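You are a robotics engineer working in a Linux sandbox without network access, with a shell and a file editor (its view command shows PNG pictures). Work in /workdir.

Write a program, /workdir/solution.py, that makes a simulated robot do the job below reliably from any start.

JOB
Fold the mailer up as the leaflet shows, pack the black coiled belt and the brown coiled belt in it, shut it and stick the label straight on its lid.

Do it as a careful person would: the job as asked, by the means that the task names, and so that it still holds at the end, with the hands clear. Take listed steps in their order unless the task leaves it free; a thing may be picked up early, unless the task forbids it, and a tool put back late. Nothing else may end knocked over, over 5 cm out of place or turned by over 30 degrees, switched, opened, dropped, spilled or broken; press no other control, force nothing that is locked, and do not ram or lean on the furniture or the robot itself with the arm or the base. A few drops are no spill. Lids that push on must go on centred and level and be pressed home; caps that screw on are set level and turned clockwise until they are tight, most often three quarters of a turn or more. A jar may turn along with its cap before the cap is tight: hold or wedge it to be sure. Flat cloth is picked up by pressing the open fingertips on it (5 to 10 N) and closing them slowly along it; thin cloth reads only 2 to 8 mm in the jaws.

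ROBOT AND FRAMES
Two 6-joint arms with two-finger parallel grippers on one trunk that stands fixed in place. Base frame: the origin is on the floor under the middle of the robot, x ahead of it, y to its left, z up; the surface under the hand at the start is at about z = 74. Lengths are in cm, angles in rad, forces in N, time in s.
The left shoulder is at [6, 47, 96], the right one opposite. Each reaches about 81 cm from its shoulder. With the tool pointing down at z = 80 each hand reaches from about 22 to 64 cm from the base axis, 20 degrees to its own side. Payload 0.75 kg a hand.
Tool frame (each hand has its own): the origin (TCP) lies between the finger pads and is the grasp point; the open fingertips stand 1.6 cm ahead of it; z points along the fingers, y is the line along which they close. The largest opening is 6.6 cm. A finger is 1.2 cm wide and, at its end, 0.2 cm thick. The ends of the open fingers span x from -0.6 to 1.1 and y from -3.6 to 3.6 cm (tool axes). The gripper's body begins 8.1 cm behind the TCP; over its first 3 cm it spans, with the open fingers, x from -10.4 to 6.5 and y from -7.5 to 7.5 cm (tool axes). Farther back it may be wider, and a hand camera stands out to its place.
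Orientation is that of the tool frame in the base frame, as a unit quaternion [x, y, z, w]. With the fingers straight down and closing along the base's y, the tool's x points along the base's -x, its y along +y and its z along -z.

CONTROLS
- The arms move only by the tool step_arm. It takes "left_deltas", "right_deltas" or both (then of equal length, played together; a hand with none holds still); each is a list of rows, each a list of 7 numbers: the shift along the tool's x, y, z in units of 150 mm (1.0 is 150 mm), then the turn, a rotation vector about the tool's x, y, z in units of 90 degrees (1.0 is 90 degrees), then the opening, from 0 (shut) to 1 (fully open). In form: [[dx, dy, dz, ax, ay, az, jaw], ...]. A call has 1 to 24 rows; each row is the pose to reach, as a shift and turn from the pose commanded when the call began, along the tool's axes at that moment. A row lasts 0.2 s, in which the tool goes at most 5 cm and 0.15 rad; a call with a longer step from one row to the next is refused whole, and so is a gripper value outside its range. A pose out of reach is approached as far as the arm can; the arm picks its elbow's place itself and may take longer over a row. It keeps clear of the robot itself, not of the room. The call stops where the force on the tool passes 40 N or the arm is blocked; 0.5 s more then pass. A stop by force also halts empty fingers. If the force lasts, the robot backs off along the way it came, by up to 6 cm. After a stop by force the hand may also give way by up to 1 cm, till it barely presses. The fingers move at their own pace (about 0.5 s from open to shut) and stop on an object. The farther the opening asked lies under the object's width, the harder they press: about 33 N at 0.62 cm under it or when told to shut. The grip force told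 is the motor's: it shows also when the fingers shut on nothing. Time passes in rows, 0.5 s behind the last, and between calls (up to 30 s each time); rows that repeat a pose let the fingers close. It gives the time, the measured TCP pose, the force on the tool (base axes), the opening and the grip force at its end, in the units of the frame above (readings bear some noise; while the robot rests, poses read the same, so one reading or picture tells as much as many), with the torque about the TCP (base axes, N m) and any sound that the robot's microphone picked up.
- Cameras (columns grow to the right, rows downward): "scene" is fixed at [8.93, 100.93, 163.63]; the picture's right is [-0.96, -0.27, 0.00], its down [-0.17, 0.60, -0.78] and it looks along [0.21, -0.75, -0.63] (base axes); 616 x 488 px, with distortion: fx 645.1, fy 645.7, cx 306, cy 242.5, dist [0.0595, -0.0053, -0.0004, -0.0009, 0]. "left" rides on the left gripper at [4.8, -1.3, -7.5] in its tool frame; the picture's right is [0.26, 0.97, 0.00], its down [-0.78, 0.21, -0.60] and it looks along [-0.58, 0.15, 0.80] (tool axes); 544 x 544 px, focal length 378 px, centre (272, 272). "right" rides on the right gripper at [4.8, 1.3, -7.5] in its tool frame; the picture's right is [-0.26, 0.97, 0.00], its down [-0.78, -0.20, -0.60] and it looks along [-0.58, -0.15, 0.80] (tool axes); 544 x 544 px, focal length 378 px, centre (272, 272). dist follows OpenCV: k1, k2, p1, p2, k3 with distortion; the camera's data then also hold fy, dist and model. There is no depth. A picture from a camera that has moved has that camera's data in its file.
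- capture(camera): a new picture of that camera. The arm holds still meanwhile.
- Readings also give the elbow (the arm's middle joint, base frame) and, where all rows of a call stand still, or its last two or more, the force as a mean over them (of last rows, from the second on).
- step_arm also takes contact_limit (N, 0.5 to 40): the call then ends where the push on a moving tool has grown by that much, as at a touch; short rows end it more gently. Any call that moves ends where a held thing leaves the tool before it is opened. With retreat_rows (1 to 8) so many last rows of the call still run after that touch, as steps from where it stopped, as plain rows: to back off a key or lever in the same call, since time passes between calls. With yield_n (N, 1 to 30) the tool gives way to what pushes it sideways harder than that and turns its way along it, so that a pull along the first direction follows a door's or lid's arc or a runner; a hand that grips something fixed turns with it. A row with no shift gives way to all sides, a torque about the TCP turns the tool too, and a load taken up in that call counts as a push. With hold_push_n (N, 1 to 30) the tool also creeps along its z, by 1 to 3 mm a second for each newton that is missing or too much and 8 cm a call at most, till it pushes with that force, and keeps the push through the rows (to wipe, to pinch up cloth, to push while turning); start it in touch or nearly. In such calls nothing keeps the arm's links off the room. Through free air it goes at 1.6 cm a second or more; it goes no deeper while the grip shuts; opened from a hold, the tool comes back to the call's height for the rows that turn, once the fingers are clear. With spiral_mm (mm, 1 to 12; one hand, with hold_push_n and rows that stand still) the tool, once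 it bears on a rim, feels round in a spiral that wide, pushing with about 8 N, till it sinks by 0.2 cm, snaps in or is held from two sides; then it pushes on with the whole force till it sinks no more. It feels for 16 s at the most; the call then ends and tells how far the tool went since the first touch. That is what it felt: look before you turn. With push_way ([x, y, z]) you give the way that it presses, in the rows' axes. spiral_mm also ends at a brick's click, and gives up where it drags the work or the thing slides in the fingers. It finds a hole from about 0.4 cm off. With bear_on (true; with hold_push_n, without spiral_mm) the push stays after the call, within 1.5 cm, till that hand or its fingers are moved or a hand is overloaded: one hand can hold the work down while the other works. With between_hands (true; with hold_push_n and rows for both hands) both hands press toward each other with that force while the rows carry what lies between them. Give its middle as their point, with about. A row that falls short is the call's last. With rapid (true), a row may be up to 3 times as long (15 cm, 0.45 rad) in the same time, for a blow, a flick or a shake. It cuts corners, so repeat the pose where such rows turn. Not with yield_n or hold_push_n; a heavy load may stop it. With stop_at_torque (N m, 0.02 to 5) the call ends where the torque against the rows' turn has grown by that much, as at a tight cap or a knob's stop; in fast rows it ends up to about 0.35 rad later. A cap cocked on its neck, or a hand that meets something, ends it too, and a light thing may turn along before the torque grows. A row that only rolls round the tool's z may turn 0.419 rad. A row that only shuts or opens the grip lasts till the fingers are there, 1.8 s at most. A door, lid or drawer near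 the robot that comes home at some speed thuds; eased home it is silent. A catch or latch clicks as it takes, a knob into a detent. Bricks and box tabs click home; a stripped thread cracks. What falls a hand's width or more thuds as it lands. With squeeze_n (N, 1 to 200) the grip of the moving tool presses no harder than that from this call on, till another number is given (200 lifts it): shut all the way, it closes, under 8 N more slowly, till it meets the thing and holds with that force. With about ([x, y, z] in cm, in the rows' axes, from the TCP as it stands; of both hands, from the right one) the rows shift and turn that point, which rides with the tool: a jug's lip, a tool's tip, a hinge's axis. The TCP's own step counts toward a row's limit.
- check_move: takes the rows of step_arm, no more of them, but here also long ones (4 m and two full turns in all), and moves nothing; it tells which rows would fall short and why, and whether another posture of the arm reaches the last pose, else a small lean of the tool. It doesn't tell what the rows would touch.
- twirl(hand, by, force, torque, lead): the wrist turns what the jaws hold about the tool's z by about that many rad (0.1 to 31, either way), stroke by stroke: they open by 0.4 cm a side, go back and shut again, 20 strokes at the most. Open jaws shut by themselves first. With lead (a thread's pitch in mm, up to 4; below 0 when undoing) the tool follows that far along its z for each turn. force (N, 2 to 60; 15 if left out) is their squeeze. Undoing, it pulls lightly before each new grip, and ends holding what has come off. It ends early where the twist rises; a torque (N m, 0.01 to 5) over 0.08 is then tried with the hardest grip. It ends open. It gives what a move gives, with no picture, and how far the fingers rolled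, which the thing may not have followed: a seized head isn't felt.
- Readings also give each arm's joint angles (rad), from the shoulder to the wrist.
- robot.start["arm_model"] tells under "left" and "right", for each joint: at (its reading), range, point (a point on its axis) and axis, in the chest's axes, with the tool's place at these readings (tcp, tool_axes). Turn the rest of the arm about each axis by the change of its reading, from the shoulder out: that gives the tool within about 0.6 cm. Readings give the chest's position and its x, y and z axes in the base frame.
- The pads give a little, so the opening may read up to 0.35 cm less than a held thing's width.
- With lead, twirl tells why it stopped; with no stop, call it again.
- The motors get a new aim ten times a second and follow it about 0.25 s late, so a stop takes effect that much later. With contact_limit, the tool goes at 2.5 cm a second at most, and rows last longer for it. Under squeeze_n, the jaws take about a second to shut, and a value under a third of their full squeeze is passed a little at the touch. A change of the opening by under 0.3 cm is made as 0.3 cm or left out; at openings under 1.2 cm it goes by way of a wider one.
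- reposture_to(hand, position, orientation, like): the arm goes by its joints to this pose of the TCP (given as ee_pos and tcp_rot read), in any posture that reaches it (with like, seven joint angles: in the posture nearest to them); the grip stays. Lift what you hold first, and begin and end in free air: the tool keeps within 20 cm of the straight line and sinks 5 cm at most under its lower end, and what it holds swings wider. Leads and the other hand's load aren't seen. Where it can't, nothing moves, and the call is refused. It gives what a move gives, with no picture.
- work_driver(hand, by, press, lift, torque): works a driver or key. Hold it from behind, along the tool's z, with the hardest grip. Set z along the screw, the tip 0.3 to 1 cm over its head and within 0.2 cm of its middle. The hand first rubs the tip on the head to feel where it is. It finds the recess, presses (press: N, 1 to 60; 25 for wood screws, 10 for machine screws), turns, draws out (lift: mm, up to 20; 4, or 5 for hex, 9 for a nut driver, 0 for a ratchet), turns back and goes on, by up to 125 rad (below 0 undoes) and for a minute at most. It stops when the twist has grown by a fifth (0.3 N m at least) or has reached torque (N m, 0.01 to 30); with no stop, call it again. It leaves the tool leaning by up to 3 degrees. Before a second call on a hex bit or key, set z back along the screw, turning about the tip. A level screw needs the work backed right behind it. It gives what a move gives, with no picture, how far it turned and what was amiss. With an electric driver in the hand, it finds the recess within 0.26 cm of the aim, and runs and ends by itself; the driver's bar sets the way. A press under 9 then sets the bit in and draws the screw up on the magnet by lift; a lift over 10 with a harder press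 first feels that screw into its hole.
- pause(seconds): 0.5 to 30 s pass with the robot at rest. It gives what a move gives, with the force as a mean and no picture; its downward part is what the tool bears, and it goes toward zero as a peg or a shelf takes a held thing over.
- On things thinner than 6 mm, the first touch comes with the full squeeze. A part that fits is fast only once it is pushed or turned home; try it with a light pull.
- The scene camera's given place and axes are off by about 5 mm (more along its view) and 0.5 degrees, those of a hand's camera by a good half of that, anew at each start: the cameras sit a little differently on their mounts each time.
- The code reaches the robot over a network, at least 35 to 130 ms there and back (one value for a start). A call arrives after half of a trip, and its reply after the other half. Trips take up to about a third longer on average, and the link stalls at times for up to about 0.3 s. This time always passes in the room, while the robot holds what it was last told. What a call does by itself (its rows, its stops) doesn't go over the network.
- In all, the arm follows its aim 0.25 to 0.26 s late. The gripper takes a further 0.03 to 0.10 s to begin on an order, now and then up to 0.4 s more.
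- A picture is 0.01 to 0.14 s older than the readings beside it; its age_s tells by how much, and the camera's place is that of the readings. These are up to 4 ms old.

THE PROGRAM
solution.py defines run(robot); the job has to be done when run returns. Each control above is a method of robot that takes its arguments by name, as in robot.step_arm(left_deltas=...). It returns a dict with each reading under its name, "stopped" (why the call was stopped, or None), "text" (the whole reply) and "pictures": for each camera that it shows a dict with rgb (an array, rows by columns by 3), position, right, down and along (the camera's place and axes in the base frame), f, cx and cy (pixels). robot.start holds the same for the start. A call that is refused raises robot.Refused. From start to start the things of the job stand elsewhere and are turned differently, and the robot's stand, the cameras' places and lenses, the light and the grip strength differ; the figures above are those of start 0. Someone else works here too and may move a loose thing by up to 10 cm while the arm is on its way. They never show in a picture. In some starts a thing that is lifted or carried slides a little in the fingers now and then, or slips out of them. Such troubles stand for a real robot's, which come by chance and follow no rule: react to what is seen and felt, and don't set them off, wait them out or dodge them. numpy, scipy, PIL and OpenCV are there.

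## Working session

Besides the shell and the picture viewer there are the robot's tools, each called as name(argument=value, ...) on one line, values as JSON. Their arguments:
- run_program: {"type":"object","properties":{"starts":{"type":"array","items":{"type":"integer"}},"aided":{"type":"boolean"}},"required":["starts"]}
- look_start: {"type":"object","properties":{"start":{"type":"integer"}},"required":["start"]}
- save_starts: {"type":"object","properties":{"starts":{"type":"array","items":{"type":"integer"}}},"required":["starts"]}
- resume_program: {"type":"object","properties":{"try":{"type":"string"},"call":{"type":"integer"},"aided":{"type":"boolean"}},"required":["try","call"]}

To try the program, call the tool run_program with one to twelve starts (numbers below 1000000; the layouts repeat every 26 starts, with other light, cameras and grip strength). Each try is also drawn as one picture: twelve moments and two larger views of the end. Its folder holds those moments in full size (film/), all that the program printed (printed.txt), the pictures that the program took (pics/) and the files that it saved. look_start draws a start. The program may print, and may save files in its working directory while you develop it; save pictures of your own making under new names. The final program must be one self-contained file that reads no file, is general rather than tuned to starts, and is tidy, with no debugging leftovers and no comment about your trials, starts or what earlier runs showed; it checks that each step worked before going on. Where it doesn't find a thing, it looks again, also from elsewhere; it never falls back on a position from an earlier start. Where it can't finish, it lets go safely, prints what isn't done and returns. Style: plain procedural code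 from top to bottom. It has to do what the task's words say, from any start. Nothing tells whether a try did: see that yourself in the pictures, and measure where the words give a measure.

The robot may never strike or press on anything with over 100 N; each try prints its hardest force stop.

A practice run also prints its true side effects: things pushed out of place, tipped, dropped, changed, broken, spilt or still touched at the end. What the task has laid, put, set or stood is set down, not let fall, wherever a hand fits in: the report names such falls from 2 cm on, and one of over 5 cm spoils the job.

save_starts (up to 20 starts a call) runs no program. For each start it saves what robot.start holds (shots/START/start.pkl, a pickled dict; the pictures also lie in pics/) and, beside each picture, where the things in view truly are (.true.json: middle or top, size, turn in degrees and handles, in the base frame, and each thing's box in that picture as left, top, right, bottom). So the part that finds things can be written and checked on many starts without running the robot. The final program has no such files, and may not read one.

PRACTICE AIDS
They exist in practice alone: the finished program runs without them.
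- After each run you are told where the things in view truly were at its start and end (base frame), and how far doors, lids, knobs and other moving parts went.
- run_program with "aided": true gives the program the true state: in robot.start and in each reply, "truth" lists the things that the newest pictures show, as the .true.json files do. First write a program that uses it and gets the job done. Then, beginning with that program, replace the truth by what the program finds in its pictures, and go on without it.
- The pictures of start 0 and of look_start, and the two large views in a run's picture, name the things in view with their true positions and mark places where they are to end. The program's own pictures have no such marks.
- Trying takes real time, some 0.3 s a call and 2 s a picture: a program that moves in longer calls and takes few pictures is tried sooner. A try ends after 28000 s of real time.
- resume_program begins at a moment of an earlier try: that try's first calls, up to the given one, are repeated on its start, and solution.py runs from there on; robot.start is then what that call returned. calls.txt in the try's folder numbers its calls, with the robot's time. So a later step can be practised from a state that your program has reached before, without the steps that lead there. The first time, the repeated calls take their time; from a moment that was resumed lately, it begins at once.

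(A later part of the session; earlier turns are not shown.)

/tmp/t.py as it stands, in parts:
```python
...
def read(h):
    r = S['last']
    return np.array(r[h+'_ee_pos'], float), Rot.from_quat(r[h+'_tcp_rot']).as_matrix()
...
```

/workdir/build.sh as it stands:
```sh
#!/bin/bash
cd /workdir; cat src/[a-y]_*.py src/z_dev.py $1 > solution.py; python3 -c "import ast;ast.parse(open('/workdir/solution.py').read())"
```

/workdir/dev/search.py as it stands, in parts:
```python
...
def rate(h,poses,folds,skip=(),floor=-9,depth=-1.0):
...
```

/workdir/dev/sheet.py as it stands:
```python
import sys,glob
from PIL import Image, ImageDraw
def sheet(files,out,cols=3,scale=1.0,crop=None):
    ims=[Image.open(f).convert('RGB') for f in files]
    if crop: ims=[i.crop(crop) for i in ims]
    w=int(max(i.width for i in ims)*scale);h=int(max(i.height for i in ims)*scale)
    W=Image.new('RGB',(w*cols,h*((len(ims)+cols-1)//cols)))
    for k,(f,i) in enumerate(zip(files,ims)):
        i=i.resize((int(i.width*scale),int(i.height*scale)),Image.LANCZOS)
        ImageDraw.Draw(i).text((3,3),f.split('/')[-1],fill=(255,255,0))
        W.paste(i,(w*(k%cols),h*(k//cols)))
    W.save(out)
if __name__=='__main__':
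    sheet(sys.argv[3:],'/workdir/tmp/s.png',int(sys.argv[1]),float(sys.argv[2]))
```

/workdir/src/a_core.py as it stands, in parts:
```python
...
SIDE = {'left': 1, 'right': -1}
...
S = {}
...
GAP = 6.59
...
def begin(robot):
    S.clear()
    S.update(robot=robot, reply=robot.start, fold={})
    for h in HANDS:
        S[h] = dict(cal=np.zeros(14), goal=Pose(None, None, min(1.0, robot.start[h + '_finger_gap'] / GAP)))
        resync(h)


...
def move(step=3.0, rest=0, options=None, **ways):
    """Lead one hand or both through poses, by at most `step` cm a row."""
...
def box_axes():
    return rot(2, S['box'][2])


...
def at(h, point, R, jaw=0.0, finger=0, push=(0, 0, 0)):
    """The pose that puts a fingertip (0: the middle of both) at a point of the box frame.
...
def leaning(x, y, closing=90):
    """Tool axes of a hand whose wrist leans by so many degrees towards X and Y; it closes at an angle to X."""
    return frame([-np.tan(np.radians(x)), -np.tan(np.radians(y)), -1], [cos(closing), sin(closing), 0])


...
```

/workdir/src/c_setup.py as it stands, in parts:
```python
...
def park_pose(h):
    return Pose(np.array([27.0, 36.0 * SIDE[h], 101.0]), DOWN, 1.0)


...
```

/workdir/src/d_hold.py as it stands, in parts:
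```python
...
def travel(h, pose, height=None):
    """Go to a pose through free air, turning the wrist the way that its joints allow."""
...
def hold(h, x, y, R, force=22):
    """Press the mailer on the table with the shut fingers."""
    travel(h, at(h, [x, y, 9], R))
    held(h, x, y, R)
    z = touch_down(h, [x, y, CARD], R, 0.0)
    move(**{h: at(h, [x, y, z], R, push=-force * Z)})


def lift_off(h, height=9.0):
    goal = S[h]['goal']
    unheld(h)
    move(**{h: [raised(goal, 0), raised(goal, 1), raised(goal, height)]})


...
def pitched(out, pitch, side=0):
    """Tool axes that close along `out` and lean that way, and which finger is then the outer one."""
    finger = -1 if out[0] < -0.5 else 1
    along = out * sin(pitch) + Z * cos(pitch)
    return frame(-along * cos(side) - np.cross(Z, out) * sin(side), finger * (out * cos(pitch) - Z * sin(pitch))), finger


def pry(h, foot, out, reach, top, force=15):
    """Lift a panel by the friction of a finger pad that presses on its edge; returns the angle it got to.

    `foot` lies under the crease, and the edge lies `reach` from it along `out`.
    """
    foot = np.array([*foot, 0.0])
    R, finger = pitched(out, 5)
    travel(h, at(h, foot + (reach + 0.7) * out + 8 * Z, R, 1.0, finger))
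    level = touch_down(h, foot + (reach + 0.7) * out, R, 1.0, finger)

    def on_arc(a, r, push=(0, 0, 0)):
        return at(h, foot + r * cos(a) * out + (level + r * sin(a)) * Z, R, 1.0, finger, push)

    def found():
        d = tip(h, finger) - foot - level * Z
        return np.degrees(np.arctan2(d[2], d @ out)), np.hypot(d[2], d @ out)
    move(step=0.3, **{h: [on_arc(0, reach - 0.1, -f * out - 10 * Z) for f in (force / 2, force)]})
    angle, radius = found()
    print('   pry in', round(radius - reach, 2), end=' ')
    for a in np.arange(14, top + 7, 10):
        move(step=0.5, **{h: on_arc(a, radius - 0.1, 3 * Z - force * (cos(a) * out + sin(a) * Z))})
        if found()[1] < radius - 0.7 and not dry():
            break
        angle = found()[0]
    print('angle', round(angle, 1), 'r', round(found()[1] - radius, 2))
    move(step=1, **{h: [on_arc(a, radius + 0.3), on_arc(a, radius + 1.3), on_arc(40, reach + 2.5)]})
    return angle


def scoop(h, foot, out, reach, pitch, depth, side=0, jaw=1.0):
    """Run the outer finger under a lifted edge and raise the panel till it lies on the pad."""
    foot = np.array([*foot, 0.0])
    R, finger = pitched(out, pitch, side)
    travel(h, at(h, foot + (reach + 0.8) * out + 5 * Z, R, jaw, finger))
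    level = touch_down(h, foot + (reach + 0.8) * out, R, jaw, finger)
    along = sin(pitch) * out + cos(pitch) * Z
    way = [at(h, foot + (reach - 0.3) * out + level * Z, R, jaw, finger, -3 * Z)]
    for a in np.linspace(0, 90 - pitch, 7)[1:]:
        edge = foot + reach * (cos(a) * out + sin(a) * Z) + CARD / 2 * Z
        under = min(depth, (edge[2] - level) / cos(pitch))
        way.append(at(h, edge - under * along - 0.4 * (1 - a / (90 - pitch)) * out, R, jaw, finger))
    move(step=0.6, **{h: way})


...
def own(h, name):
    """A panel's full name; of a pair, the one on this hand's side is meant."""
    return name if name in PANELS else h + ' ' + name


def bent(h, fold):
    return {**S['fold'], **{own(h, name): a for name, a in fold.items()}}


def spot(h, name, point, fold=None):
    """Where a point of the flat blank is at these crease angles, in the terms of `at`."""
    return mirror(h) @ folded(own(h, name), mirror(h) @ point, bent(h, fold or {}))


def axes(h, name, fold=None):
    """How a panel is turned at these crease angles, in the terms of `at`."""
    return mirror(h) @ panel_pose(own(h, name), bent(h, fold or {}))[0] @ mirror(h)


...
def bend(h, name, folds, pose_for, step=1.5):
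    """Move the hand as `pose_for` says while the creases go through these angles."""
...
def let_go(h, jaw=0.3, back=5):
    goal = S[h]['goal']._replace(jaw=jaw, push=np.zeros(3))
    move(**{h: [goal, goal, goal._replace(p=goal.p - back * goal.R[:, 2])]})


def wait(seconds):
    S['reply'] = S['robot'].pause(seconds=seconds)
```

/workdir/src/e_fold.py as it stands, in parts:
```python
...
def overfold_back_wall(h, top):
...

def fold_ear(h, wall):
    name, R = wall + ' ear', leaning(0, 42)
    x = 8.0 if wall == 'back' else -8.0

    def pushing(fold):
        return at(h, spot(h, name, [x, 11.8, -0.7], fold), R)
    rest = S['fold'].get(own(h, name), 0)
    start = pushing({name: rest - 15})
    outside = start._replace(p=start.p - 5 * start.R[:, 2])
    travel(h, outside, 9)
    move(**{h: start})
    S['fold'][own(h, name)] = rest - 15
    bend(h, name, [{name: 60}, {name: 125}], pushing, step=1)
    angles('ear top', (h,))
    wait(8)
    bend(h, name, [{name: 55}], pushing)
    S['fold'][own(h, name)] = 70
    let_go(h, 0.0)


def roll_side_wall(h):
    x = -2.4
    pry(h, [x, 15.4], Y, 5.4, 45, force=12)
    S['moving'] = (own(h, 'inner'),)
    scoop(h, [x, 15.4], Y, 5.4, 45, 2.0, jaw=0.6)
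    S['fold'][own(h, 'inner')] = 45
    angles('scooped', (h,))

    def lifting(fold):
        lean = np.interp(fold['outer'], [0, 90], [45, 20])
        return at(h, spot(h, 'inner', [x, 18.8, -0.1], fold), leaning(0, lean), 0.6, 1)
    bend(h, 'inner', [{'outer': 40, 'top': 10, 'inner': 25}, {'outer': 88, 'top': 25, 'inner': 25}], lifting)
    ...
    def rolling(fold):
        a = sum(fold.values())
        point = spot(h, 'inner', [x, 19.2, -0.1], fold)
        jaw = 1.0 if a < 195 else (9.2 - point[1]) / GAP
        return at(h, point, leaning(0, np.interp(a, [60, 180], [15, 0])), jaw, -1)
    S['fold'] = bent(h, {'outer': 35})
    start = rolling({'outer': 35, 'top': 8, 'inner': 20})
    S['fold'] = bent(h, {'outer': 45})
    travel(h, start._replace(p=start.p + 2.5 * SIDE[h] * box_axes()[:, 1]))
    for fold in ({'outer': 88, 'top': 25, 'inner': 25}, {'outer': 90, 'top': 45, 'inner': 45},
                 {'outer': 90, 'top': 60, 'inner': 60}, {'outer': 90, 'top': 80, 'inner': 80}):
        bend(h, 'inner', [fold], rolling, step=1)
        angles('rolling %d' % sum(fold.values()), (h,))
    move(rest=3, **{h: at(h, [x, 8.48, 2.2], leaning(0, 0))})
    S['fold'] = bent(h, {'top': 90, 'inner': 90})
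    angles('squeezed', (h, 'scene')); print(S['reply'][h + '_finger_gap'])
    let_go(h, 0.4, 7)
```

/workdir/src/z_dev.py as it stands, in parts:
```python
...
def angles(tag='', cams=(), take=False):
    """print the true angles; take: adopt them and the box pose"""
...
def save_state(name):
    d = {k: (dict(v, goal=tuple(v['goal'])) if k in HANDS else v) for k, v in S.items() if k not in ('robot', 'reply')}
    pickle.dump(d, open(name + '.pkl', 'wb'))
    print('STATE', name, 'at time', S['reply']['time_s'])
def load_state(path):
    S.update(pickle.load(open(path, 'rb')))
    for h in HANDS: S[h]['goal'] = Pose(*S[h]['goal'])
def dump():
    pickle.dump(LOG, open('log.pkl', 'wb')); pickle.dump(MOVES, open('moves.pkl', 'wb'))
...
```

```bash
cd /workdir && cat > dev/e10.py <<'EOF'
def run(robot):
    begin(robot)
    load_state('/workdir/runs/043_start20/s2.pkl'); h='left'
    S['tag']='front over'; y=2.5
    hold('right',3.5,7,leaning(0,38,40))
    R, finger = pitched(-X, 20)
    def pushing(fold, force=1):
        a = fold['front']
        point = spot(h, 'front', [-5.15 - np.interp(a, [8, 30, 60], [5.6, 5.0, 4.5]), y, -0.1], fold)
        return at(h, point, R, 0.5, finger, force * a / 25 * axes(h, 'front', fold)[:, 2])
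    S['moving']=('front',)
    travel(h, pushing({'front':60},0), 9); S['fold']['front']=60
    bend(h, 'front', [{'front': 90}, {'front': 146}], pushing, step=0.8)
    angles('front top', (h,))
    wait(10)
    bend(h, 'front', [{'front': 100}, {'front': 78}], lambda fold: pushing(fold, 0))
    S['fold']['front'] = 88
    lift_off(h, 8); S['moving']=()
    lift_off('right', 8); travel('right',park_pose('right'))
    angles('front',('scene','left'),take=True); save_state('s1')
    overfold_back_wall(h,146)
    angles('back',('scene','left'),take=True); save_state('s2')
    dump()
EOF
./build.sh dev/e10.py && python3 dev/dry.py runs/043_start20/s2.pkl
```

```text
dry: calls 15 pics 0 time 42
```

resume_program(try="043_start20", call=116, aided=true)

```text
start 20: the program ran to its end; ended at 286 s after 24 calls; force stops 0; side effects: none; picture: runs/044_start20/film.png
truly, at the start (base frame, cm): mailer middle [33.8, 1.6, 74.1], turned -84.0 degrees; coiled belt middle [61.7, 25.5, 74.9], turned -159.0 degrees; mailer inside top [34.2, 1.7, 74.3], turned -84.0 degrees; coiled belt middle [31.9, 36.9, 74.9], turned 130.0 degrees; label middle [37.5, -29.2, 81.5], turned -101.0 degrees; mailer left inner wall middle [32.0, 19.8, 74.1], turned to -0.0 degrees (shut 90.0, open 0.0); mailer left wall top middle [32.3, 16.6, 74.1], turned to -0.0 degrees (shut 90.0, open 0.0); mailer left back ear middle [40.7, 13.1, 74.1], turned to 0.0 degrees (shut 90.0, open 0.0); mailer left outer wall middle [32.6, 13.4, 74.1], turned to -0.0 degrees (shut 90.0, open 0.0); coiled belt middle [48.4, 30.8, 74.9], turned -130.0 degrees; mailer left lid wing middle [48.8, 13.0, 74.1], turned to 0.0 degrees (shut 90.0, open 0.0); mailer right front ear middle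 [26.9, -9.9, 74.1], turned to -0.0 degrees (shut 90.0, open 0.0); mailer left front ear middle [24.8, 11.5, 74.1], turned to -0.0 degrees (shut 90.0, open 0.0); mailer right outer wall middle [35.0, -10.1, 74.1], turned to -0.0 degrees (shut 90.0, open 0.0); mailer right wall top middle [35.3, -13.4, 74.1], turned to -0.0 degrees (shut 90.0, open 0.0); mailer front wall middle [25.8, 0.8, 74.1], turned to 0.0 degrees (shut 90.0, open 0.0)
truly, at the end (base frame, cm): mailer middle [40.3, 0.6, 74.1], turned -92.0 degrees; coiled belt middle [61.7, 25.5, 74.9], turned -159.0 degrees; mailer inside top [40.7, 0.5, 74.3], turned -92.0 degrees; coiled belt middle [31.9, 36.9, 74.9], turned 130.0 degrees; label middle [37.5, -29.2, 81.5], turned -101.0 degrees; mailer left back ear middle [46.9, 10.9, 76.8], turned to -16.5 degrees (shut 90.0, open 0.0); mailer left lid wing middle [47.5, 10.1, 84.9], turned to 0.0 degrees (shut 90.0, open 0.0); mailer left wall top middle [40.9, 15.6, 74.2], turned to 0.0 degrees (shut 90.0, open 0.0); mailer left inner wall middle [41.0, 18.8, 74.2], turned to -0.0 degrees (shut 90.0, open 0.0); mailer left outer wall middle [40.8, 12.4, 74.2], turned to 0.4 degrees (shut 90.0, open 0.0); mailer left front ear middle [35.0, 11.5, 76.9], turned to -10.2 degrees (shut 90.0, open 0.0); mailer back wall middle [45.9, 0.3, 77.1], turned to 81.4 degrees (shut 90.0, open 0.0); mailer lid middle [47.0, 0.3, 84.9], turned to 0.0 degrees (shut 90.0, open 0.0); coiled belt middle [48.4, 30.8, 74.9], turned -130.0 degrees; mailer tuck flap middle [48.2, 0.2, 92.4], turned to -0.0 degrees (shut 90.0, open 0.0); mailer front wall middle [34.9, 0.8, 77.1], turned to 85.9 degrees (shut 90.0, open 0.0)
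truly, parts that move: mailer left inner wall turns from 90 (shut) to 0 (open) degrees: -0 at the start, -0 to -0 on the way, -0 at the end; mailer left wall top turns from 90 (shut) to 0 (open) degrees: -0 at the start, -0 to -0 on the way, 0 at the end; mailer left back ear turns from 90 (shut) to 0 (open) degrees: 0 at the start, -58.5 to 54.6 on the way, -16.5 at the end; mailer left outer wall turns from 90 (shut) to 0 (open) degrees: -0 at the start, -0 to 2.9 on the way, 0.4 at the end; mailer left lid wing turns from 90 (shut) to 0 (open) degrees: 0 at the start, 0 to 0 on the way, 0 at the end; mailer right front ear turns from 90 (shut) to 0 (open) degrees: -0 at the start, -23.9 to -0 on the way, -10.2 at the end; mailer left front ear turns from 90 (shut) to 0 (open) degrees: -0 at the start, -23.9 to -0 on the way, -10.2 at the end; mailer right outer wall turns from 90 (shut) to 0 (open) degrees: -0 at the start, -0 to 0.1 on the way, 0 at the end
front top t=236 (0.0 0.1 0.1 y0 t0) front=142 back=56 lfe=-14 lbe=18 rfe=-14
front t=257 (0.0 0.0 0.1 y0 t0) front=86 back=56 lfe=-10 lbe=18 rfe=-10
STATE s1 at time 256.8
over t=270 (-0.2 -0.1 0.4 y0 t3) front=86 back=140 lfe=-10 lbe=-58 rbe=-6
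[ 6.24 -4.39  0.8 ]
back t=285 (-0.7 0.5 0.1 y-2 t0) front=86 back=81 lfe=-10 lbe=-16
STATE s2 at time 285.4
```

```bash
cd /workdir && ls runs/044_start20/pics | grep png | tail -8; tail -30 runs/044_start20/calls.txt | tr '\n' ';'; python3 dev/sheet.py 3 0.75 $(ls runs/044_start20/pics/*.png | tail -6)
```

```text
151_left.png
159_left.png
166_scene.png
167_left.png
171_right.png
172_scene.png
177_scene.png
178_left.png
111 204.4 s step_arm;112 215.0 s pause;113 218.1 s step_arm;114 219.7 s step_arm;115 219.8 s capture;116 220.0 s capture;117 223.4 s step_arm;118 224.7 s step_arm;119 226.3 s step_arm;120 227.8 s step_arm;121 232.5 s step_arm;122 235.6 s step_arm;123 235.7 s capture;124 246.4 s pause;125 249.4 s step_arm;126 251.1 s step_arm;127 253.3 s step_arm;128 256.8 s step_arm;129 256.9 s capture;130 257.0 s capture;131 261.5 s step_arm;132 264.3 s step_arm;133 270.0 s step_arm;134 270.1 s capture;135 270.3 s capture;136 280.9 s pause;137 284.0 s step_arm;138 285.4 s step_arm;139 285.5 s capture;140 285.7 s capture;
```

View /workdir/tmp/s.png

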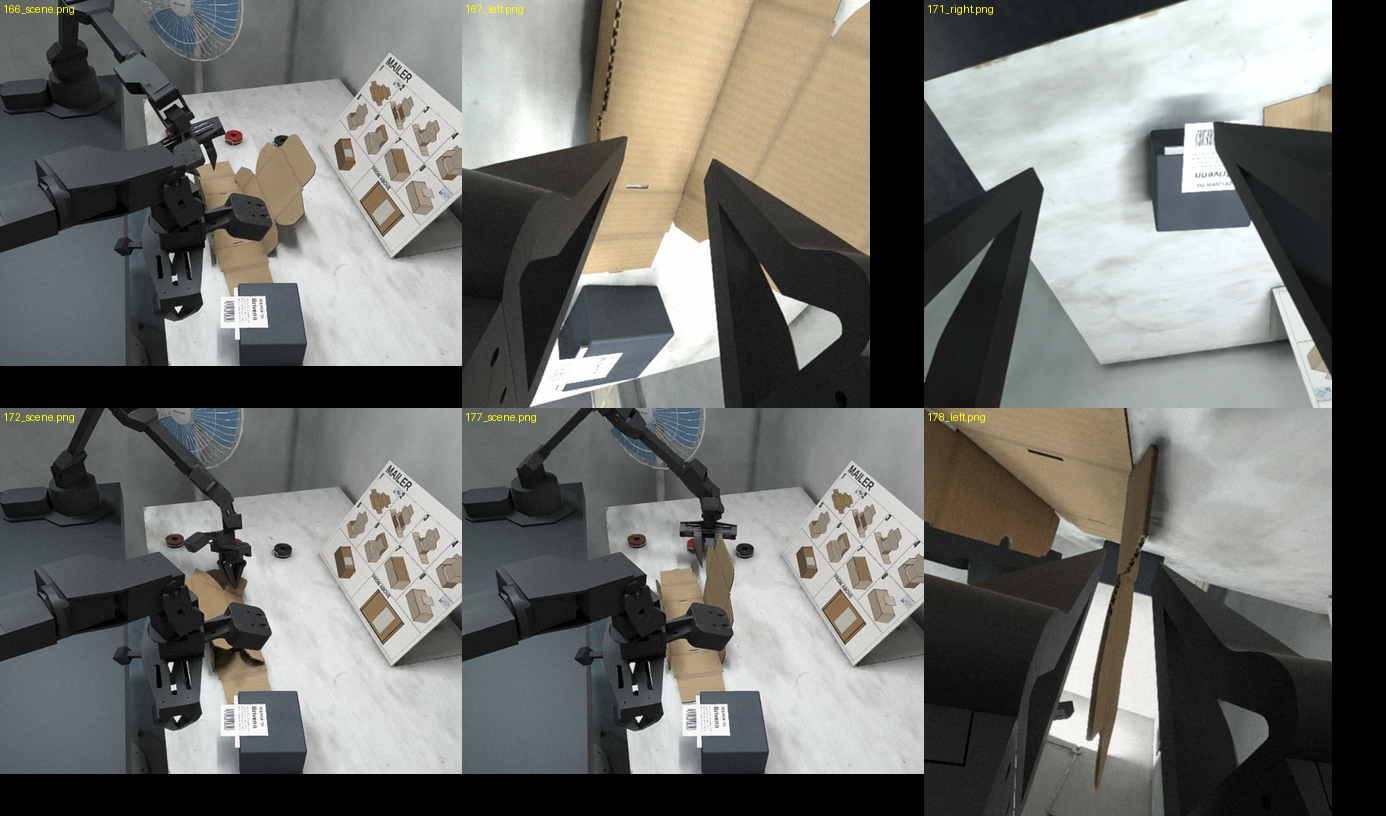

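```bash
cd /workdir && python3 - <<'EOF'
import re
s=open('src/e_fold.py').read()
s=s.replace("def roll_side_wall(h):\n    x = -2.4","def roll_side_wall(h, x=-2.0, forward_lean=-22):")
s=s.replace("leaning(0, lean), 0.6, 1)","leaning(np.interp(fold['outer'], [0, 40], [0, forward_lean]), lean), 0.6, 1)")
s=s.replace("leaning(0, np.interp(a, [60, 180], [15, 0])), jaw, -1)","leaning(forward_lean, np.interp(a, [60, 180], [15, 0])), jaw, -1)")
s=s.replace("at(h, [x, 8.48, 2.2], leaning(0, 0))","at(h, [x, 8.48, 2.2], leaning(forward_lean, 0))")
s=s.replace("name, R = wall + ' ear', leaning(0, 42)","name, R = wall + ' ear', EAR_R[wall]")
s=s.replace("def fold_ear(","EAR_R = {'front': leaning(0, 42), 'back': leaning(0, 42)}\n\n\ndef fold_ear(")
open('src/e_fold.py','w').write(s)
s=open('src/d_hold.py').read()
s=s.replace("    move(**{h: [goal, goal, goal._replace(p=goal.p - back * goal.R[:, 2])]})","    move(**{h: goal})\n    move(**{h: goal._replace(p=goal.p - back * goal.R[:, 2])})")
open('src/d_hold.py','w').write(s)
EOF
cat > dev/e11.py <<'EOF'
def run(robot):
    begin(robot)
    load_state('/workdir/runs/044_start20/s2.pkl'); h='left'
    S['tag']='ears'; S['region']=([-2,0],[4,6])
    hold('right',0,5,leaning(-10,22,140))
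    fold_ear('left','front'); fold_ear('left','back'); angles('ears',('scene','left'),take=True); lift_off('right'); save_state('s3')
    S['tag']='side'; S['region']=([-2,0],[4,6])
    hold('right',-1.5,5,leaning(-10,28,125),force=28)
    roll_side_wall('left'); angles('side',('scene','left'),take=True); save_state('s4')
    dump()
EOF
./build.sh dev/e11.py && time OPT="ears,side" python3 dev/dry.py runs/044_start20/s2.pkl
```

```text
  !! BOX ears left left wing 0.3 tool point [ 0.87 -5.91 -7.4 ] tcp [ 8.31 11.98  3.82]
  !! OPT ears now slack 0.28 low 5.4 x 31 hand inf box 0.6
  !! OPT ears 0 1.4 -2, 6, leaning(10, 38, 100) slack 0.39 low 2.4 x 33 hand inf box 1.6
  !! OPT ears 1 1.3 0, 6, leaning(-10, 30, 120) slack 0.17 low 4.0 x 32 hand inf box 1.4
  !! OPT ears 2 1.3 0, 6, leaning(-10, 22, -80) slack 0.26 low 5.4 x 27 hand inf box 1.4
  !! OPT ears 3 1.2 0, 6, leaning(0, 38, -140) slack 0.37 low 2.9 x 32 hand inf box 1.4
  !! OPT ears 4 1.2 0, 6, leaning(-10, 38, -140) slack 0.20 low 2.2 x 30 hand inf box 1.4
  !! BOX side right front 0.3 tool point [ 2.49 -2.19 -3.98] tcp [-1.5  -5.94  3.28]
  !! BOX side right right front ear 0.1 tool point [ 2.29 -2.6  -5.  ] tcp [-1.5  -5.94  2.23]
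  !! BOX side left left front ear 0.4 tool point [-0.71 -4.87 -2.45] tcp [-1.69 14.97  1.89]
  !! BOX side left front 0.2 tool point [ 2.18 -3.1  -2.96] tcp [-2.33  8.48  3.85]
  !! OPT side now slack 0.16 low 4.3 x 30 hand 3.5 box 0.2
  !! OPT side 0 1.4 -2, 6, leaning(10, 38, 100) slack 0.39 low 2.4 x 33 hand inf box 1.6
  !! OPT side 1 1.3 0, 6, leaning(-10, 30, 120) slack 0.17 low 4.0 x 32 hand inf box 1.4
  !! OPT side 2 1.3 0, 6, leaning(-10, 22, -80) slack 0.26 low 5.4 x 27 hand 2.1 box 1.4
  !! OPT side 3 1.2 0, 6, leaning(0, 38, -140) slack 0.37 low 2.9 x 32 hand inf box 1.4
  !! OPT side 4 1.2 0, 6, leaning(-10, 38, -140) slack 0.20 low 2.2 x 30 hand inf box 1.4
dry: calls 46 pics 0 time 84
real	0m16.569s
user	0m16.356s
sys	0m0.180s
```

```bash
cd /workdir && cat > dev/s1.py <<'EOF'
exec(open('/workdir/dev/search.py').read())
h='left'
for wall,x,other in (('back',8.0,{'left front ear':68}),('front',-8.0,{'left back ear':-15})):
    name=wall+' ear'
    S['fold']={'front':85,'back':85,**other}
    fs=[{name:a} for a in (-30,0,30,60,90,125)]
    out=[];best=0.2
    for lx in range(-30,31,10):
        for ly in range(15,66,8):
            for c in range(-180,180,15):
                R=leaning(lx,ly,c)
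                poses=[at(h,spot(h,name,[x,11.6,-0.7],f),R) for f in fs]
                v,t=rate(h,poses,[bent(h,f) for f in fs],skip=(),floor=best*0.7,depth=-0.5)
                if t: out.append((min(v,2),lx,ly,c,t)); best=max(best,min(v,2))
    print(wall)
    for o in sorted(out,reverse=True)[:8]: print('%.1f'%o[0],o[1:4],o[4])
EOF
time python3 dev/s1.py
```

```text
back
0.7 (-20, 63, 0) slack 0.22 low 0.9 x 34 box 0.7 [-0.09  0.   -0.93] q3 [-1.8  -1.94 -2.  ] q5 [2.58 2.72 2.71]
0.7 (-20, 55, 45) slack 0.38 low 2.0 x 33 box 0.7 [ 0.46  0.   -0.93] q3 [-1.74 -1.91 -1.96] q5 [2.04 2.2  2.18]
0.7 (-20, 63, 15) slack 0.32 low 1.0 x 34 box 0.7 [-0.09  0.   -0.93] q3 [-1.8  -1.94 -2.  ] q5 [2.46 2.6  2.59]
0.7 (-20, 55, 30) slack 0.38 low 2.2 x 33 box 0.7 [-0.09  0.   -0.93] q3 [-1.74 -1.91 -1.96] q5 [2.21 2.37 2.35]
0.7 (-10, 47, -165) slack 0.39 low 1.9 x 34 box 0.7 [ 6.5   2.14 -7.  ] q3 [-1.37 -1.53 -1.55] q5 [-1.15 -0.99 -1.05]
0.7 (-10, 47, 45) slack 0.39 low 3.6 x 34 box 0.7 [ 0.46  0.   -0.93] q3 [-1.34 -1.51 -1.52] q5 [1.58 1.73 1.67]
0.7 (-10, 47, 30) slack 0.39 low 3.7 x 34 box 0.7 [ 0.46  0.   -0.93] q3 [-1.35 -1.51 -1.52] q5 [1.78 1.94 1.87]
0.7 (-20, 55, 60) slack 0.38 low 2.0 x 34 box 0.7 [-0.09  0.   -0.93] q3 [-1.73 -1.9  -1.96] q5 [1.84 2.   1.98]
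front
0.9 (-20, 39, -135) slack 0.11 low 3.5 x 21 box 0.9 [ 1.01  0.   -0.93] q3 [-2.46 -2.11 -1.99] q5 [-0.68 -0.97 -1.13]
0.9 (-20, 39, 45) slack 0.11 low 4.8 x 23 box 0.9 [ 0.46  0.   -0.93] q3 [-2.42 -2.05 -1.92] q5 [2.42 2.12 1.94]
0.9 (-20, 39, 30) slack 0.11 low 5.0 x 22 box 0.9 [ 0.46  0.   -0.93] q3 [-2.43 -2.05 -1.92] q5 [2.62 2.32 2.14]
0.9 (-20, 39, -150) slack 0.12 low 3.5 x 22 box 0.9 [-0.09  0.   -0.93] q3 [-2.46 -2.1  -1.99] q5 [-0.48 -0.77 -0.93]
0.8 (-20, 39, 60) slack 0.11 low 4.7 x 24 box 0.8 [ 1.29 -1.37 -1.95] q3 [-2.42 -2.05 -1.92] q5 [2.2  1.9  1.72]
0.8 (-10, 23, -165) slack 0.11 low 8.1 x 24 box 0.8 [ 0.68  1.17 -1.44] q3 [-0.52 -0.49 -0.38] q5 [-2.22 -2.19 -2.34]
0.8 (-20, 39, 15) slack 0.11 low 4.9 x 22 box 0.8 [ 0.46  0.   -0.93] q3 [-2.43 -2.06 -1.93] q5 [2.82 2.52 2.34]
0.8 (-20, 39, -165) slack 0.12 low 3.5 x 22 box 0.8 [-0.09  0.   -0.93] q3 [-2.46 -2.1  -1.99] q5 [-0.29 -0.57 -0.74]
real	0m14.866s
user	0m14.994s
sys	0m0.068s
```

```bash
cd /workdir && cat > dev/s2.py <<'EOF'
exec(open('/workdir/dev/search.py').read())
h='left'
S['fold']={'front':85,'back':85,'left front ear':88,'left back ear':88}
fs=[{'outer':35,'top':8,'inner':20},{'outer': 88, 'top': 25, 'inner': 25}, {'outer': 90, 'top': 45, 'inner': 45},{'outer': 90, 'top': 60, 'inner': 60}, {'outer': 90, 'top': 80, 'inner': 80}]
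out=[]
for x in (-2,-1,0):
  for lx in range(-30,11,5):
    for c in (90,-90):
      for l0 in (15,0):
        def rolling(fold):
            a = sum(fold.values())
            point = spot(h, 'inner', [x, 19.2, -0.1], fold)
            jaw = 1.0 if a < 195 else (9.2 - point[1]) / GAP
            return at(h, point, leaning(lx, np.interp(a, [60, 180], [l0, 0]),c), jaw, -1 if c>0 else 1)
        poses=[rolling(f) for f in fs]+[at(h,[x,8.48,2.2],leaning(lx,0,c),0.15)]
        v,t=rate(h,poses,[bent(h,f) for f in fs+fs[-1:]],skip=('left inner','left top','left outer','left front ear','left back ear'),depth=-0.5)
        if t: out.append((min(v,2),x,lx,c,l0,t))
for o in sorted(out,reverse=True)[:12]: print('%.1f'%o[0],o[1:5],o[5])
print('lifting'); out=[]
S['fold']={'front':85,'back':85,'left front ear':68,'left back ear':68}
fs=[{'outer':5,'top':5,'inner':35},{'outer': 40, 'top': 10, 'inner': 25}, {'outer': 65, 'top': 20, 'inner': 25},{'outer': 88, 'top': 25, 'inner': 25}]
for x in (-2,-1,0):
  for lx in range(-20,11,10):
    for c in (90,-90):
      for l0,l1 in ((45,20),(45,35),(30,30),(30,15),(20,20)):
        poses=[at(h, spot(h, 'inner', [x, 18.8, -0.1], f), leaning(lx, np.interp(f['outer'], [0, 90], [l0, l1]),c), 0.6, 1 if c>0 else -1) for f in fs]
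        v,t=rate(h,poses,[bent(h,f) for f in fs],skip=('left inner','left top','left outer'),depth=-0.5)
        if t: out.append((min(v,2)-0.001*abs(lx),x,lx,c,l0,l1,t))
for o in sorted(out,reverse=True)[:12]: print('%.1f'%o[0],o[1:6],o[6])
EOF
time python3 dev/s2.py
```

```text
1.9 (0, -15, -90, 15) slack 0.27 low 10.0 x 27 box 1.9 [-2.4   1.59 -3.98] q3 [-0.1   0.27  0.29] q5 [2.61 2.04 2.03]
1.9 (0, -15, -90, 0) slack 0.44 low 10.0 x 27 box 1.9 [-2.4   1.59 -3.98] q3 [0.28 0.27 0.29] q5 [2.18 2.04 2.03]
1.7 (-1, -5, -90, 15) slack 0.20 low 11.0 x 36 box 1.7 [ 6.5   2.14 -7.  ] q3 [-0.27  0.08  0.08] q5 [2.75 2.2  2.21]
1.7 (-1, -5, -90, 0) slack 0.40 low 11.0 x 36 box 1.7 [ 6.5   2.14 -7.  ] q3 [0.08 0.08 0.08] q5 [2.38 2.2  2.21]
1.6 (-2, 0, -90, 15) slack 0.18 low 10.9 x 36 box 1.6 [-1.8   1.55 -2.45] q3 [-0.32  0.    0.  ] q5 [2.77 2.26 2.27]
1.6 (-2, 0, -90, 0) slack 0.39 low 10.9 x 36 box 1.6 [-1.8   1.55 -2.45] q3 [0. 0. 0.] q5 [2.44 2.26 2.27]
1.6 (0, -10, -90, 15) slack 0.24 low 10.6 x 28 box 1.6 [ 6.5   0.43 -7.  ] q3 [-0.21  0.17  0.18] q5 [2.71 2.14 2.14]
1.6 (0, -10, -90, 0) slack 0.41 low 10.6 x 28 box 1.6 [ 6.5   0.43 -7.  ] q3 [0.16 0.17 0.18] q5 [2.3  2.14 2.14]
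1.6 (-1, -10, -90, 15) slack 0.26 low 10.6 x 27 box 1.6 [-2.2   0.49 -3.47] q3 [-0.2   0.17  0.18] q5 [2.69 2.12 2.12]
1.6 (-1, -10, -90, 0) slack 0.43 low 10.6 x 27 box 1.6 [-2.2   0.49 -3.47] q3 [0.17 0.17 0.18] q5 [2.28 2.12 2.12]
1.3 (0, -20, -90, 15) slack 0.17 low 8.8 x 25 box 1.3 [-2.6   0.49 -4.49] q3 [0.08 0.4  0.43] q5 [2.43 1.92 1.89]
1.3 (0, -20, -90, 0) slack 0.45 low 8.8 x 25 box 1.3 [-2.6   0.49 -4.49] q3 [0.43 0.4  0.43] q5 [2.03 1.92 1.89]
lifting
2.0 (0, 0, 90, 45, 35) slack 0.56 low 5.5 x 35 box 2.6 [-6.8 -2.2 -9.5] q3 [-1.28 -0.87 -0.74] q5 [ 0.65  0.01 -0.2 ]
2.0 (-1, 0, 90, 45, 35) slack 0.54 low 5.5 x 34 box 2.6 [-7.64 -2.2  -9.5 ] q3 [-1.31 -0.89 -0.75] q5 [ 0.68  0.02 -0.19]
2.0 (-2, 0, 90, 45, 35) slack 0.52 low 5.5 x 33 box 2.6 [-8.48 -2.2  -9.5 ] q3 [-1.35 -0.91 -0.76] q5 [ 0.7   0.03 -0.19]
2.0 (0, -10, 90, 45, 35) slack 0.35 low 5.2 x 33 box 99.0 None q3 [-1.53 -0.94 -0.73] q5 [ 0.97  0.15 -0.13]
2.0 (0, -10, 90, 30, 30) slack 0.27 low 7.6 x 33 box 2.5 [-8.48 -2.2  -9.5 ] q3 [-0.98 -0.57 -0.49] q5 [ 0.34 -0.23 -0.37]
2.0 (-1, 10, 90, 45, 35) slack 0.53 low 5.1 x 35 box 2.2 [-5.96 -2.2  -9.5 ] q3 [-1.14 -0.85 -0.75] q5 [ 0.41 -0.12 -0.28]
2.0 (-1, -10, 90, 45, 35) slack 0.33 low 5.2 x 32 box 99.0 None q3 [-1.57 -0.96 -0.74] q5 [ 1.01  0.16 -0.13]
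2.0 (-1, -10, 90, 30, 30) slack 0.25 low 7.6 x 32 box 2.6 [-9.32 -2.2  -9.5 ] q3 [-1.01 -0.57 -0.49] q5 [ 0.37 -0.24 -0.38]
2.0 (-2, 10, 90, 45, 35) slack 0.56 low 5.1 x 34 box 2.2 [-6.8 -2.2 -9.5] q3 [-1.17 -0.86 -0.77] q5 [ 0.44 -0.11 -0.28]
2.0 (-2, -10, 90, 45, 35) slack 0.31 low 5.2 x 31 box 99.0 None q3 [-1.61 -0.98 -0.75] q5 [ 1.04  0.18 -0.12]
2.0 (-2, -10, 90, 45, 20) slack 0.31 low 5.3 x 31 box 2.1 [-11.   -2.2  -9.5] q3 [-1.59 -0.44 -0.16] q5 [ 1.02 -0.39 -0.73]
2.0 (-2, -10, 90, 30, 30) slack 0.24 low 7.6 x 31 box 2.7 [-10.16  -2.2   -9.5 ] q3 [-1.05 -0.58 -0.49] q5 [ 0.4  -0.24 -0.39]
real	0m2.397s
user	0m2.503s
sys	0m0.088s
```

```bash
cd /workdir && python3 - <<'EOF'
s=open('src/e_fold.py').read()
s=s.replace("def roll_side_wall(h, x=-2.0, forward_lean=-22):","def roll_side_wall(h, x=-1.0):")
s=s.replace("leaning(np.interp(fold['outer'], [0, 40], [0, forward_lean]), lean), 0.6, 1)","leaning(0, lean), 0.6, 1)").replace("[0, 90], [45, 20])","[0, 90], [45, 35])")
s=s.replace("leaning(forward_lean, np.interp(a, [60, 180], [15, 0])), jaw, -1)","leaning(-8, np.interp(a, [60, 180], [10, 0]), -90), jaw, 1)")
s=s.replace("leaning(forward_lean, 0))","leaning(-8, 0, -90))")
s=s.replace("EAR_R = {'front': leaning(0, 42), 'back': leaning(0, 42)}\n\n\n","").replace("EAR_R[wall]","leaning(-8, 47, 35)")
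s=s.replace("travel(h, start._replace(p=start.p + 2.5 * SIDE[h] * box_axes()[:, 1]))","travel(h, start._replace(p=start.p + 2.5 * SIDE[h] * box_axes()[:, 1]), 14)")
open('src/e_fold.py','w').write(s)
EOF
cat > dev/e11.py <<'EOF'
def run(robot):
    begin(robot)
    load_state('/workdir/runs/044_start20/s2.pkl'); h='left'
    S['tag']='ears'; S['region']=([-2,0],[4,6])
    hold('right',-1,6,leaning(0,34,115),force=28)
    fold_ear('left','front'); fold_ear('left','back'); angles('ears',('scene','left'),take=True); save_state('s3')
    S['tag']='side'; S['region']=([-2,0],[4,6])
    roll_side_wall('left'); angles('side',('scene','left'),take=True); save_state('s4')
    dump()
EOF
./build.sh dev/e11.py && time OPT="ears,side" python3 dev/dry.py runs/044_start20/s2.pkl
```

```text
  !! BOX side left left front ear 0.3 tool point [ 0.39 -4.87 -2.45] tcp [-0.69 14.9   1.87]
  !! OPT ears now slack 0.35 low 3.4 x 32 hand inf box 1.5
  !! OPT ears 0 1.4 -2, 6, leaning(10, 38, 100) slack 0.39 low 2.4 x 33 hand inf box 1.6
  !! OPT ears 1 1.3 0, 6, leaning(-10, 30, 120) slack 0.17 low 4.0 x 32 hand 3.7 box 1.4
  !! OPT ears 2 1.3 0, 6, leaning(-10, 22, -80) slack 0.26 low 5.4 x 27 hand 2.0 box 1.4
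  !! OPT ears 3 1.2 0, 6, leaning(0, 38, -140) slack 0.37 low 2.9 x 32 hand inf box 1.4
  !! OPT ears 4 1.2 0, 6, leaning(-10, 38, -140) slack 0.20 low 2.2 x 30 hand inf box 1.4
dry: calls 42 pics 0 time 81
real	0m12.523s
user	0m12.503s
sys	0m0.212s
```

```bash
cd /workdir && python3 - <<'EOF'
s=open('src/d_hold.py').read()
a=s.index('def pry('); b=s.index('def scoop(')
t=s[a:b].replace("pitched(out, 5)","pitched(out, 9, side)").replace("R, 1.0, finger","R, 0.7, finger").replace("force=15):","force=15, side=0):")
open('src/d_hold.py','w').write(s[:a]+t+s[b:])
EOF
./build.sh dev/e11.py && python3 dev/dry.py runs/044_start20/s2.pkl
```

```text
  !! BOX side left left top 0.5 tool point [-1.4  -1.82 -1.44] tcp [-1.54  7.38  5.11] {'front': 86, 'back': 81, 'lfe': 70, 'lbe': 70, 'rfe': -10, 'rw': 0, 'lo': 90, 'lt': 70, 'li': 70}
dry: calls 42 pics 0 time 81
```

resume_program(try="044_start20", call=140, aided=true)

```text
start 20: the program ran to its end; ended at 392 s after 57 calls; force stops 0; side effects: pk box is still touched; pk box left inner is still touched; picture: runs/045_start20/film.png
truly, at the start (base frame, cm): mailer middle [33.8, 1.6, 74.1], turned -84.0 degrees; coiled belt middle [61.7, 25.5, 74.9], turned -159.0 degrees; mailer inside top [34.2, 1.7, 74.3], turned -84.0 degrees; coiled belt middle [31.9, 36.9, 74.9], turned 130.0 degrees; label middle [37.5, -29.2, 81.5], turned -101.0 degrees; mailer left inner wall middle [32.0, 19.8, 74.1], turned to -0.0 degrees (shut 90.0, open 0.0); mailer left wall top middle [32.3, 16.6, 74.1], turned to -0.0 degrees (shut 90.0, open 0.0); mailer left back ear middle [40.7, 13.1, 74.1], turned to 0.0 degrees (shut 90.0, open 0.0); mailer left outer wall middle [32.6, 13.4, 74.1], turned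 to -0.0 degrees (shut 90.0, open 0.0); coiled belt middle [48.4, 30.8, 74.9], turned -130.0 degrees; mailer left lid wing middle [48.8, 13.0, 74.1], turned to 0.0 degrees (shut 90.0, open 0.0); mailer right front ear middle [26.9, -9.9, 74.1], turned to -0.0 degrees (shut 90.0, open 0.0); mailer left front ear middle [24.8, 11.5, 74.1], turned to -0.0 degrees (shut 90.0, open 0.0); mailer right outer wall middle [35.0, -10.1, 74.1], turned to -0.0 degrees (shut 90.0, open 0.0); mailer right wall top middle [35.3, -13.4, 74.1], turned to -0.0 degrees (shut 90.0, open 0.0); mailer front wall middle [25.8, 0.8, 74.1], turned to 0.0 degrees (shut 90.0, open 0.0)
truly, at the end (base frame, cm): mailer middle [42.1, -0.5, 74.1], turned -106.0 degrees; coiled belt middle [61.7, 25.5, 74.9], turned -159.0 degrees; mailer inside top [42.5, -0.6, 74.3], turned -106.0 degrees; coiled belt middle [31.9, 36.9, 74.9], turned 130.0 degrees; label middle [37.5, -29.2, 81.5], turned -101.0 degrees; mailer left inner wall middle [44.3, 7.3, 82.1], turned to 21.4 degrees (shut 90.0, open 0.0); mailer right outer wall middle [39.0, -11.9, 74.2], turned to 0.8 degrees (shut 90.0, open 0.0); mailer left wall top middle [44.9, 9.6, 80.1], turned to 48.3 degrees (shut 90.0, open 0.0); mailer right front ear middle [32.9, -9.1, 76.6], turned to -7.3 degrees (shut 90.0, open 0.0); mailer left front ear middle [40.4, 9.2, 77.6], turned to 80.6 degrees (shut 90.0, open 0.0); mailer right back ear middle [45.5, -12.6, 76.6], turned to -1.1 degrees (shut 90.0, open 0.0); mailer right wall top middle [38.1, -15.1, 74.2], turned to -0.1 degrees (shut 90.0, open 0.0); mailer left outer wall middle [44.7, 8.9, 77.0], turned to 71.9 degrees (shut 90.0, open 0.0); mailer front wall middle [36.0, 1.2,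 76.8], turned to 65.8 degrees (shut 90.0, open 0.0); mailer back wall middle [48.4, -2.3, 76.8], turned to 62.3 degrees (shut 90.0, open 0.0); mailer right inner wall middle [37.3, -18.1, 74.3], turned to -0.0 degrees (shut 90.0, open 0.0)
truly, parts that move: mailer left inner wall turns from 90 (shut) to 0 (open) degrees: -0 at the start, -0 to 41.7 on the way, 21.4 at the end; mailer left wall top turns from 90 (shut) to 0 (open) degrees: -0 at the start, -0 to 81.9 on the way, 48.3 at the end; mailer left back ear turns from 90 (shut) to 0 (open) degrees: 0 at the start, -58.5 to 18.5 on the way, -11.3 at the end; mailer left outer wall turns from 90 (shut) to 0 (open) degrees: -0 at the start, -4 to 103.1 on the way, 71.9 at the end; mailer left lid wing turns from 90 (shut) to 0 (open) degrees: 0 at the start, 0 to 0 on the way, 0 at the end; mailer right front ear turns from 90 (shut) to 0 (open) degrees: -0 at the start, -23.9 to -0 on the way, -7.3 at the end; mailer left front ear turns from 90 (shut) to 0 (open) degrees: -0 at the start, -23.9 to 122.4 on the way, 80.6 at the end; mailer right outer wall turns from 90 (shut) to 0 (open) degrees: -0 at the start, -0 to 1.1 on the way, 0.8 at the end
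ear top t=300 (1.4 -0.5 0.3 y-9 t1) front=108 back=79 lfe=18 lbe=-17 lo=-4 lt=3 rfe=-13 rbe=-1 ro=1
ear top t=319 (1.5 -0.7 0.1 y-9 t0) front=86 back=79 lfe=13 lbe=-17 lt=1 rfe=-11 rbe=-1
ears t=332 (1.5 -0.7 0.1 y-9 t0) front=86 back=79 lfe=13 lbe=-17 lt=1 rfe=-11 rbe=-1
STATE s3 at time 331.6
   pry in 0.56 angle -0.1 r -1.26
scooped t=353 (0.0 0.0 0.1 y0 t0) front=75 back=79 lfe=14 lbe=-17 lo=6 lt=14 li=11 rfe=-11 rbe=-1
lifted t=357 (0.0 0.0 0.1 y0 t0) front=48 back=78 lfe=75 lo=71 lt=60 li=12 rfe=-6 rbe=-1
eased t=368 (0.0 0.0 0.1 y0 t0) front=67 back=76 lo=34 lt=33 li=1 rfe=-7 rbe=-1
rolling 138 t=380 (0.0 0.0 0.1 y0 t0) front=60 back=76 lfe=81 lo=75 lt=58 li=8 rfe=-7 rbe=-1
rolling 180 t=382 (0.0 0.0 0.1 y0 t0) front=60 back=76 lfe=83 lo=78 lt=82 li=14 rfe=-7 rbe=-1
rolling 210 t=385 (0.2 -0.2 0.2 y-1 t0) front=61 back=72 lfe=84 lo=80 lt=70 li=37 rfe=-7 rbe=-1
rolling 250 t=387 (0.5 -0.2 0.1 y-3 t0) front=62 back=61 lfe=110 lo=98 lt=63 li=28 rfe=-7 rbe=-1
squeezed t=389 (0.5 -0.2 0.1 y-3 t0) front=62 back=59 lfe=122 lbe=-10 lo=103 lt=67 li=24 rfe=-7 rbe=-1
1.18
side t=391 (0.4 -0.2 0.1 y-3 t0) front=66 back=62 lfe=81 lbe=-11 lo=72 lt=48 li=21 rfe=-7 rbe=-1
STATE s4 at time 391.4
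```

```bash
cd /workdir && python3 - <<'EOF'
s=open('src/e_fold.py').read()
a=s.index('def fold_ear('); b=s.index('def roll_side_wall(')
t='''def fold_ear(h, wall):
    name, R = wall + ' ear', leaning(-4, 47, 35)
    x = 6.3 if wall == 'back' else -6.3

    def pushing(fold):
        a = fold[name]
        return at(h, spot(h, name, [x, np.interp(a, [0, 90], [12.1, 11.6]), -0.6], fold) + max(0, a) / 90 * Z, R)
    rest = S['fold'].get(own(h, name), 0)
    start = pushing({name: rest - 18})
    outside = start._replace(p=start.p - 5 * start.R[:, 2])
    travel(h, outside, 9)
    move(**{h: start})
    S['fold'][own(h, name)] = rest - 18
    bend(h, name, [{name: 25}], pushing, step=1)
    angles('ear 25', (h,))
    bend(h, name, [{name: 60}], pushing, step=1)
    angles('ear 60', (h,))
    bend(h, name, [{name: 125}], pushing, step=1)
    angles('ear top', (h,))
    wait(8)
    bend(h, name, [{name: 55}], pushing)
    S['fold'][own(h, name)] = 70
    let_go(h, 0.0)


'''
open('src/e_fold.py','w').write(s[:a]+t+s[b:])
EOF
./build.sh dev/e11.py && python3 dev/dry.py runs/044_start20/s2.pkl
```

```text
  !! BOX ears left left front ear 0.3 tool point [-0.88  1.17 -1.44] tcp [-7.54 12.34  2.45]
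  !! BOX side left left top 0.5 tool point [-1.4  -1.82 -1.44] tcp [-1.54  7.38  5.11] {'front': 86, 'back': 81, 'lfe': 70, 'lbe': 70, 'rfe': -10, 'rw': 0, 'lo': 90, 'lt': 70, 'li': 70}
dry: calls 46 pics 0 time 86
```

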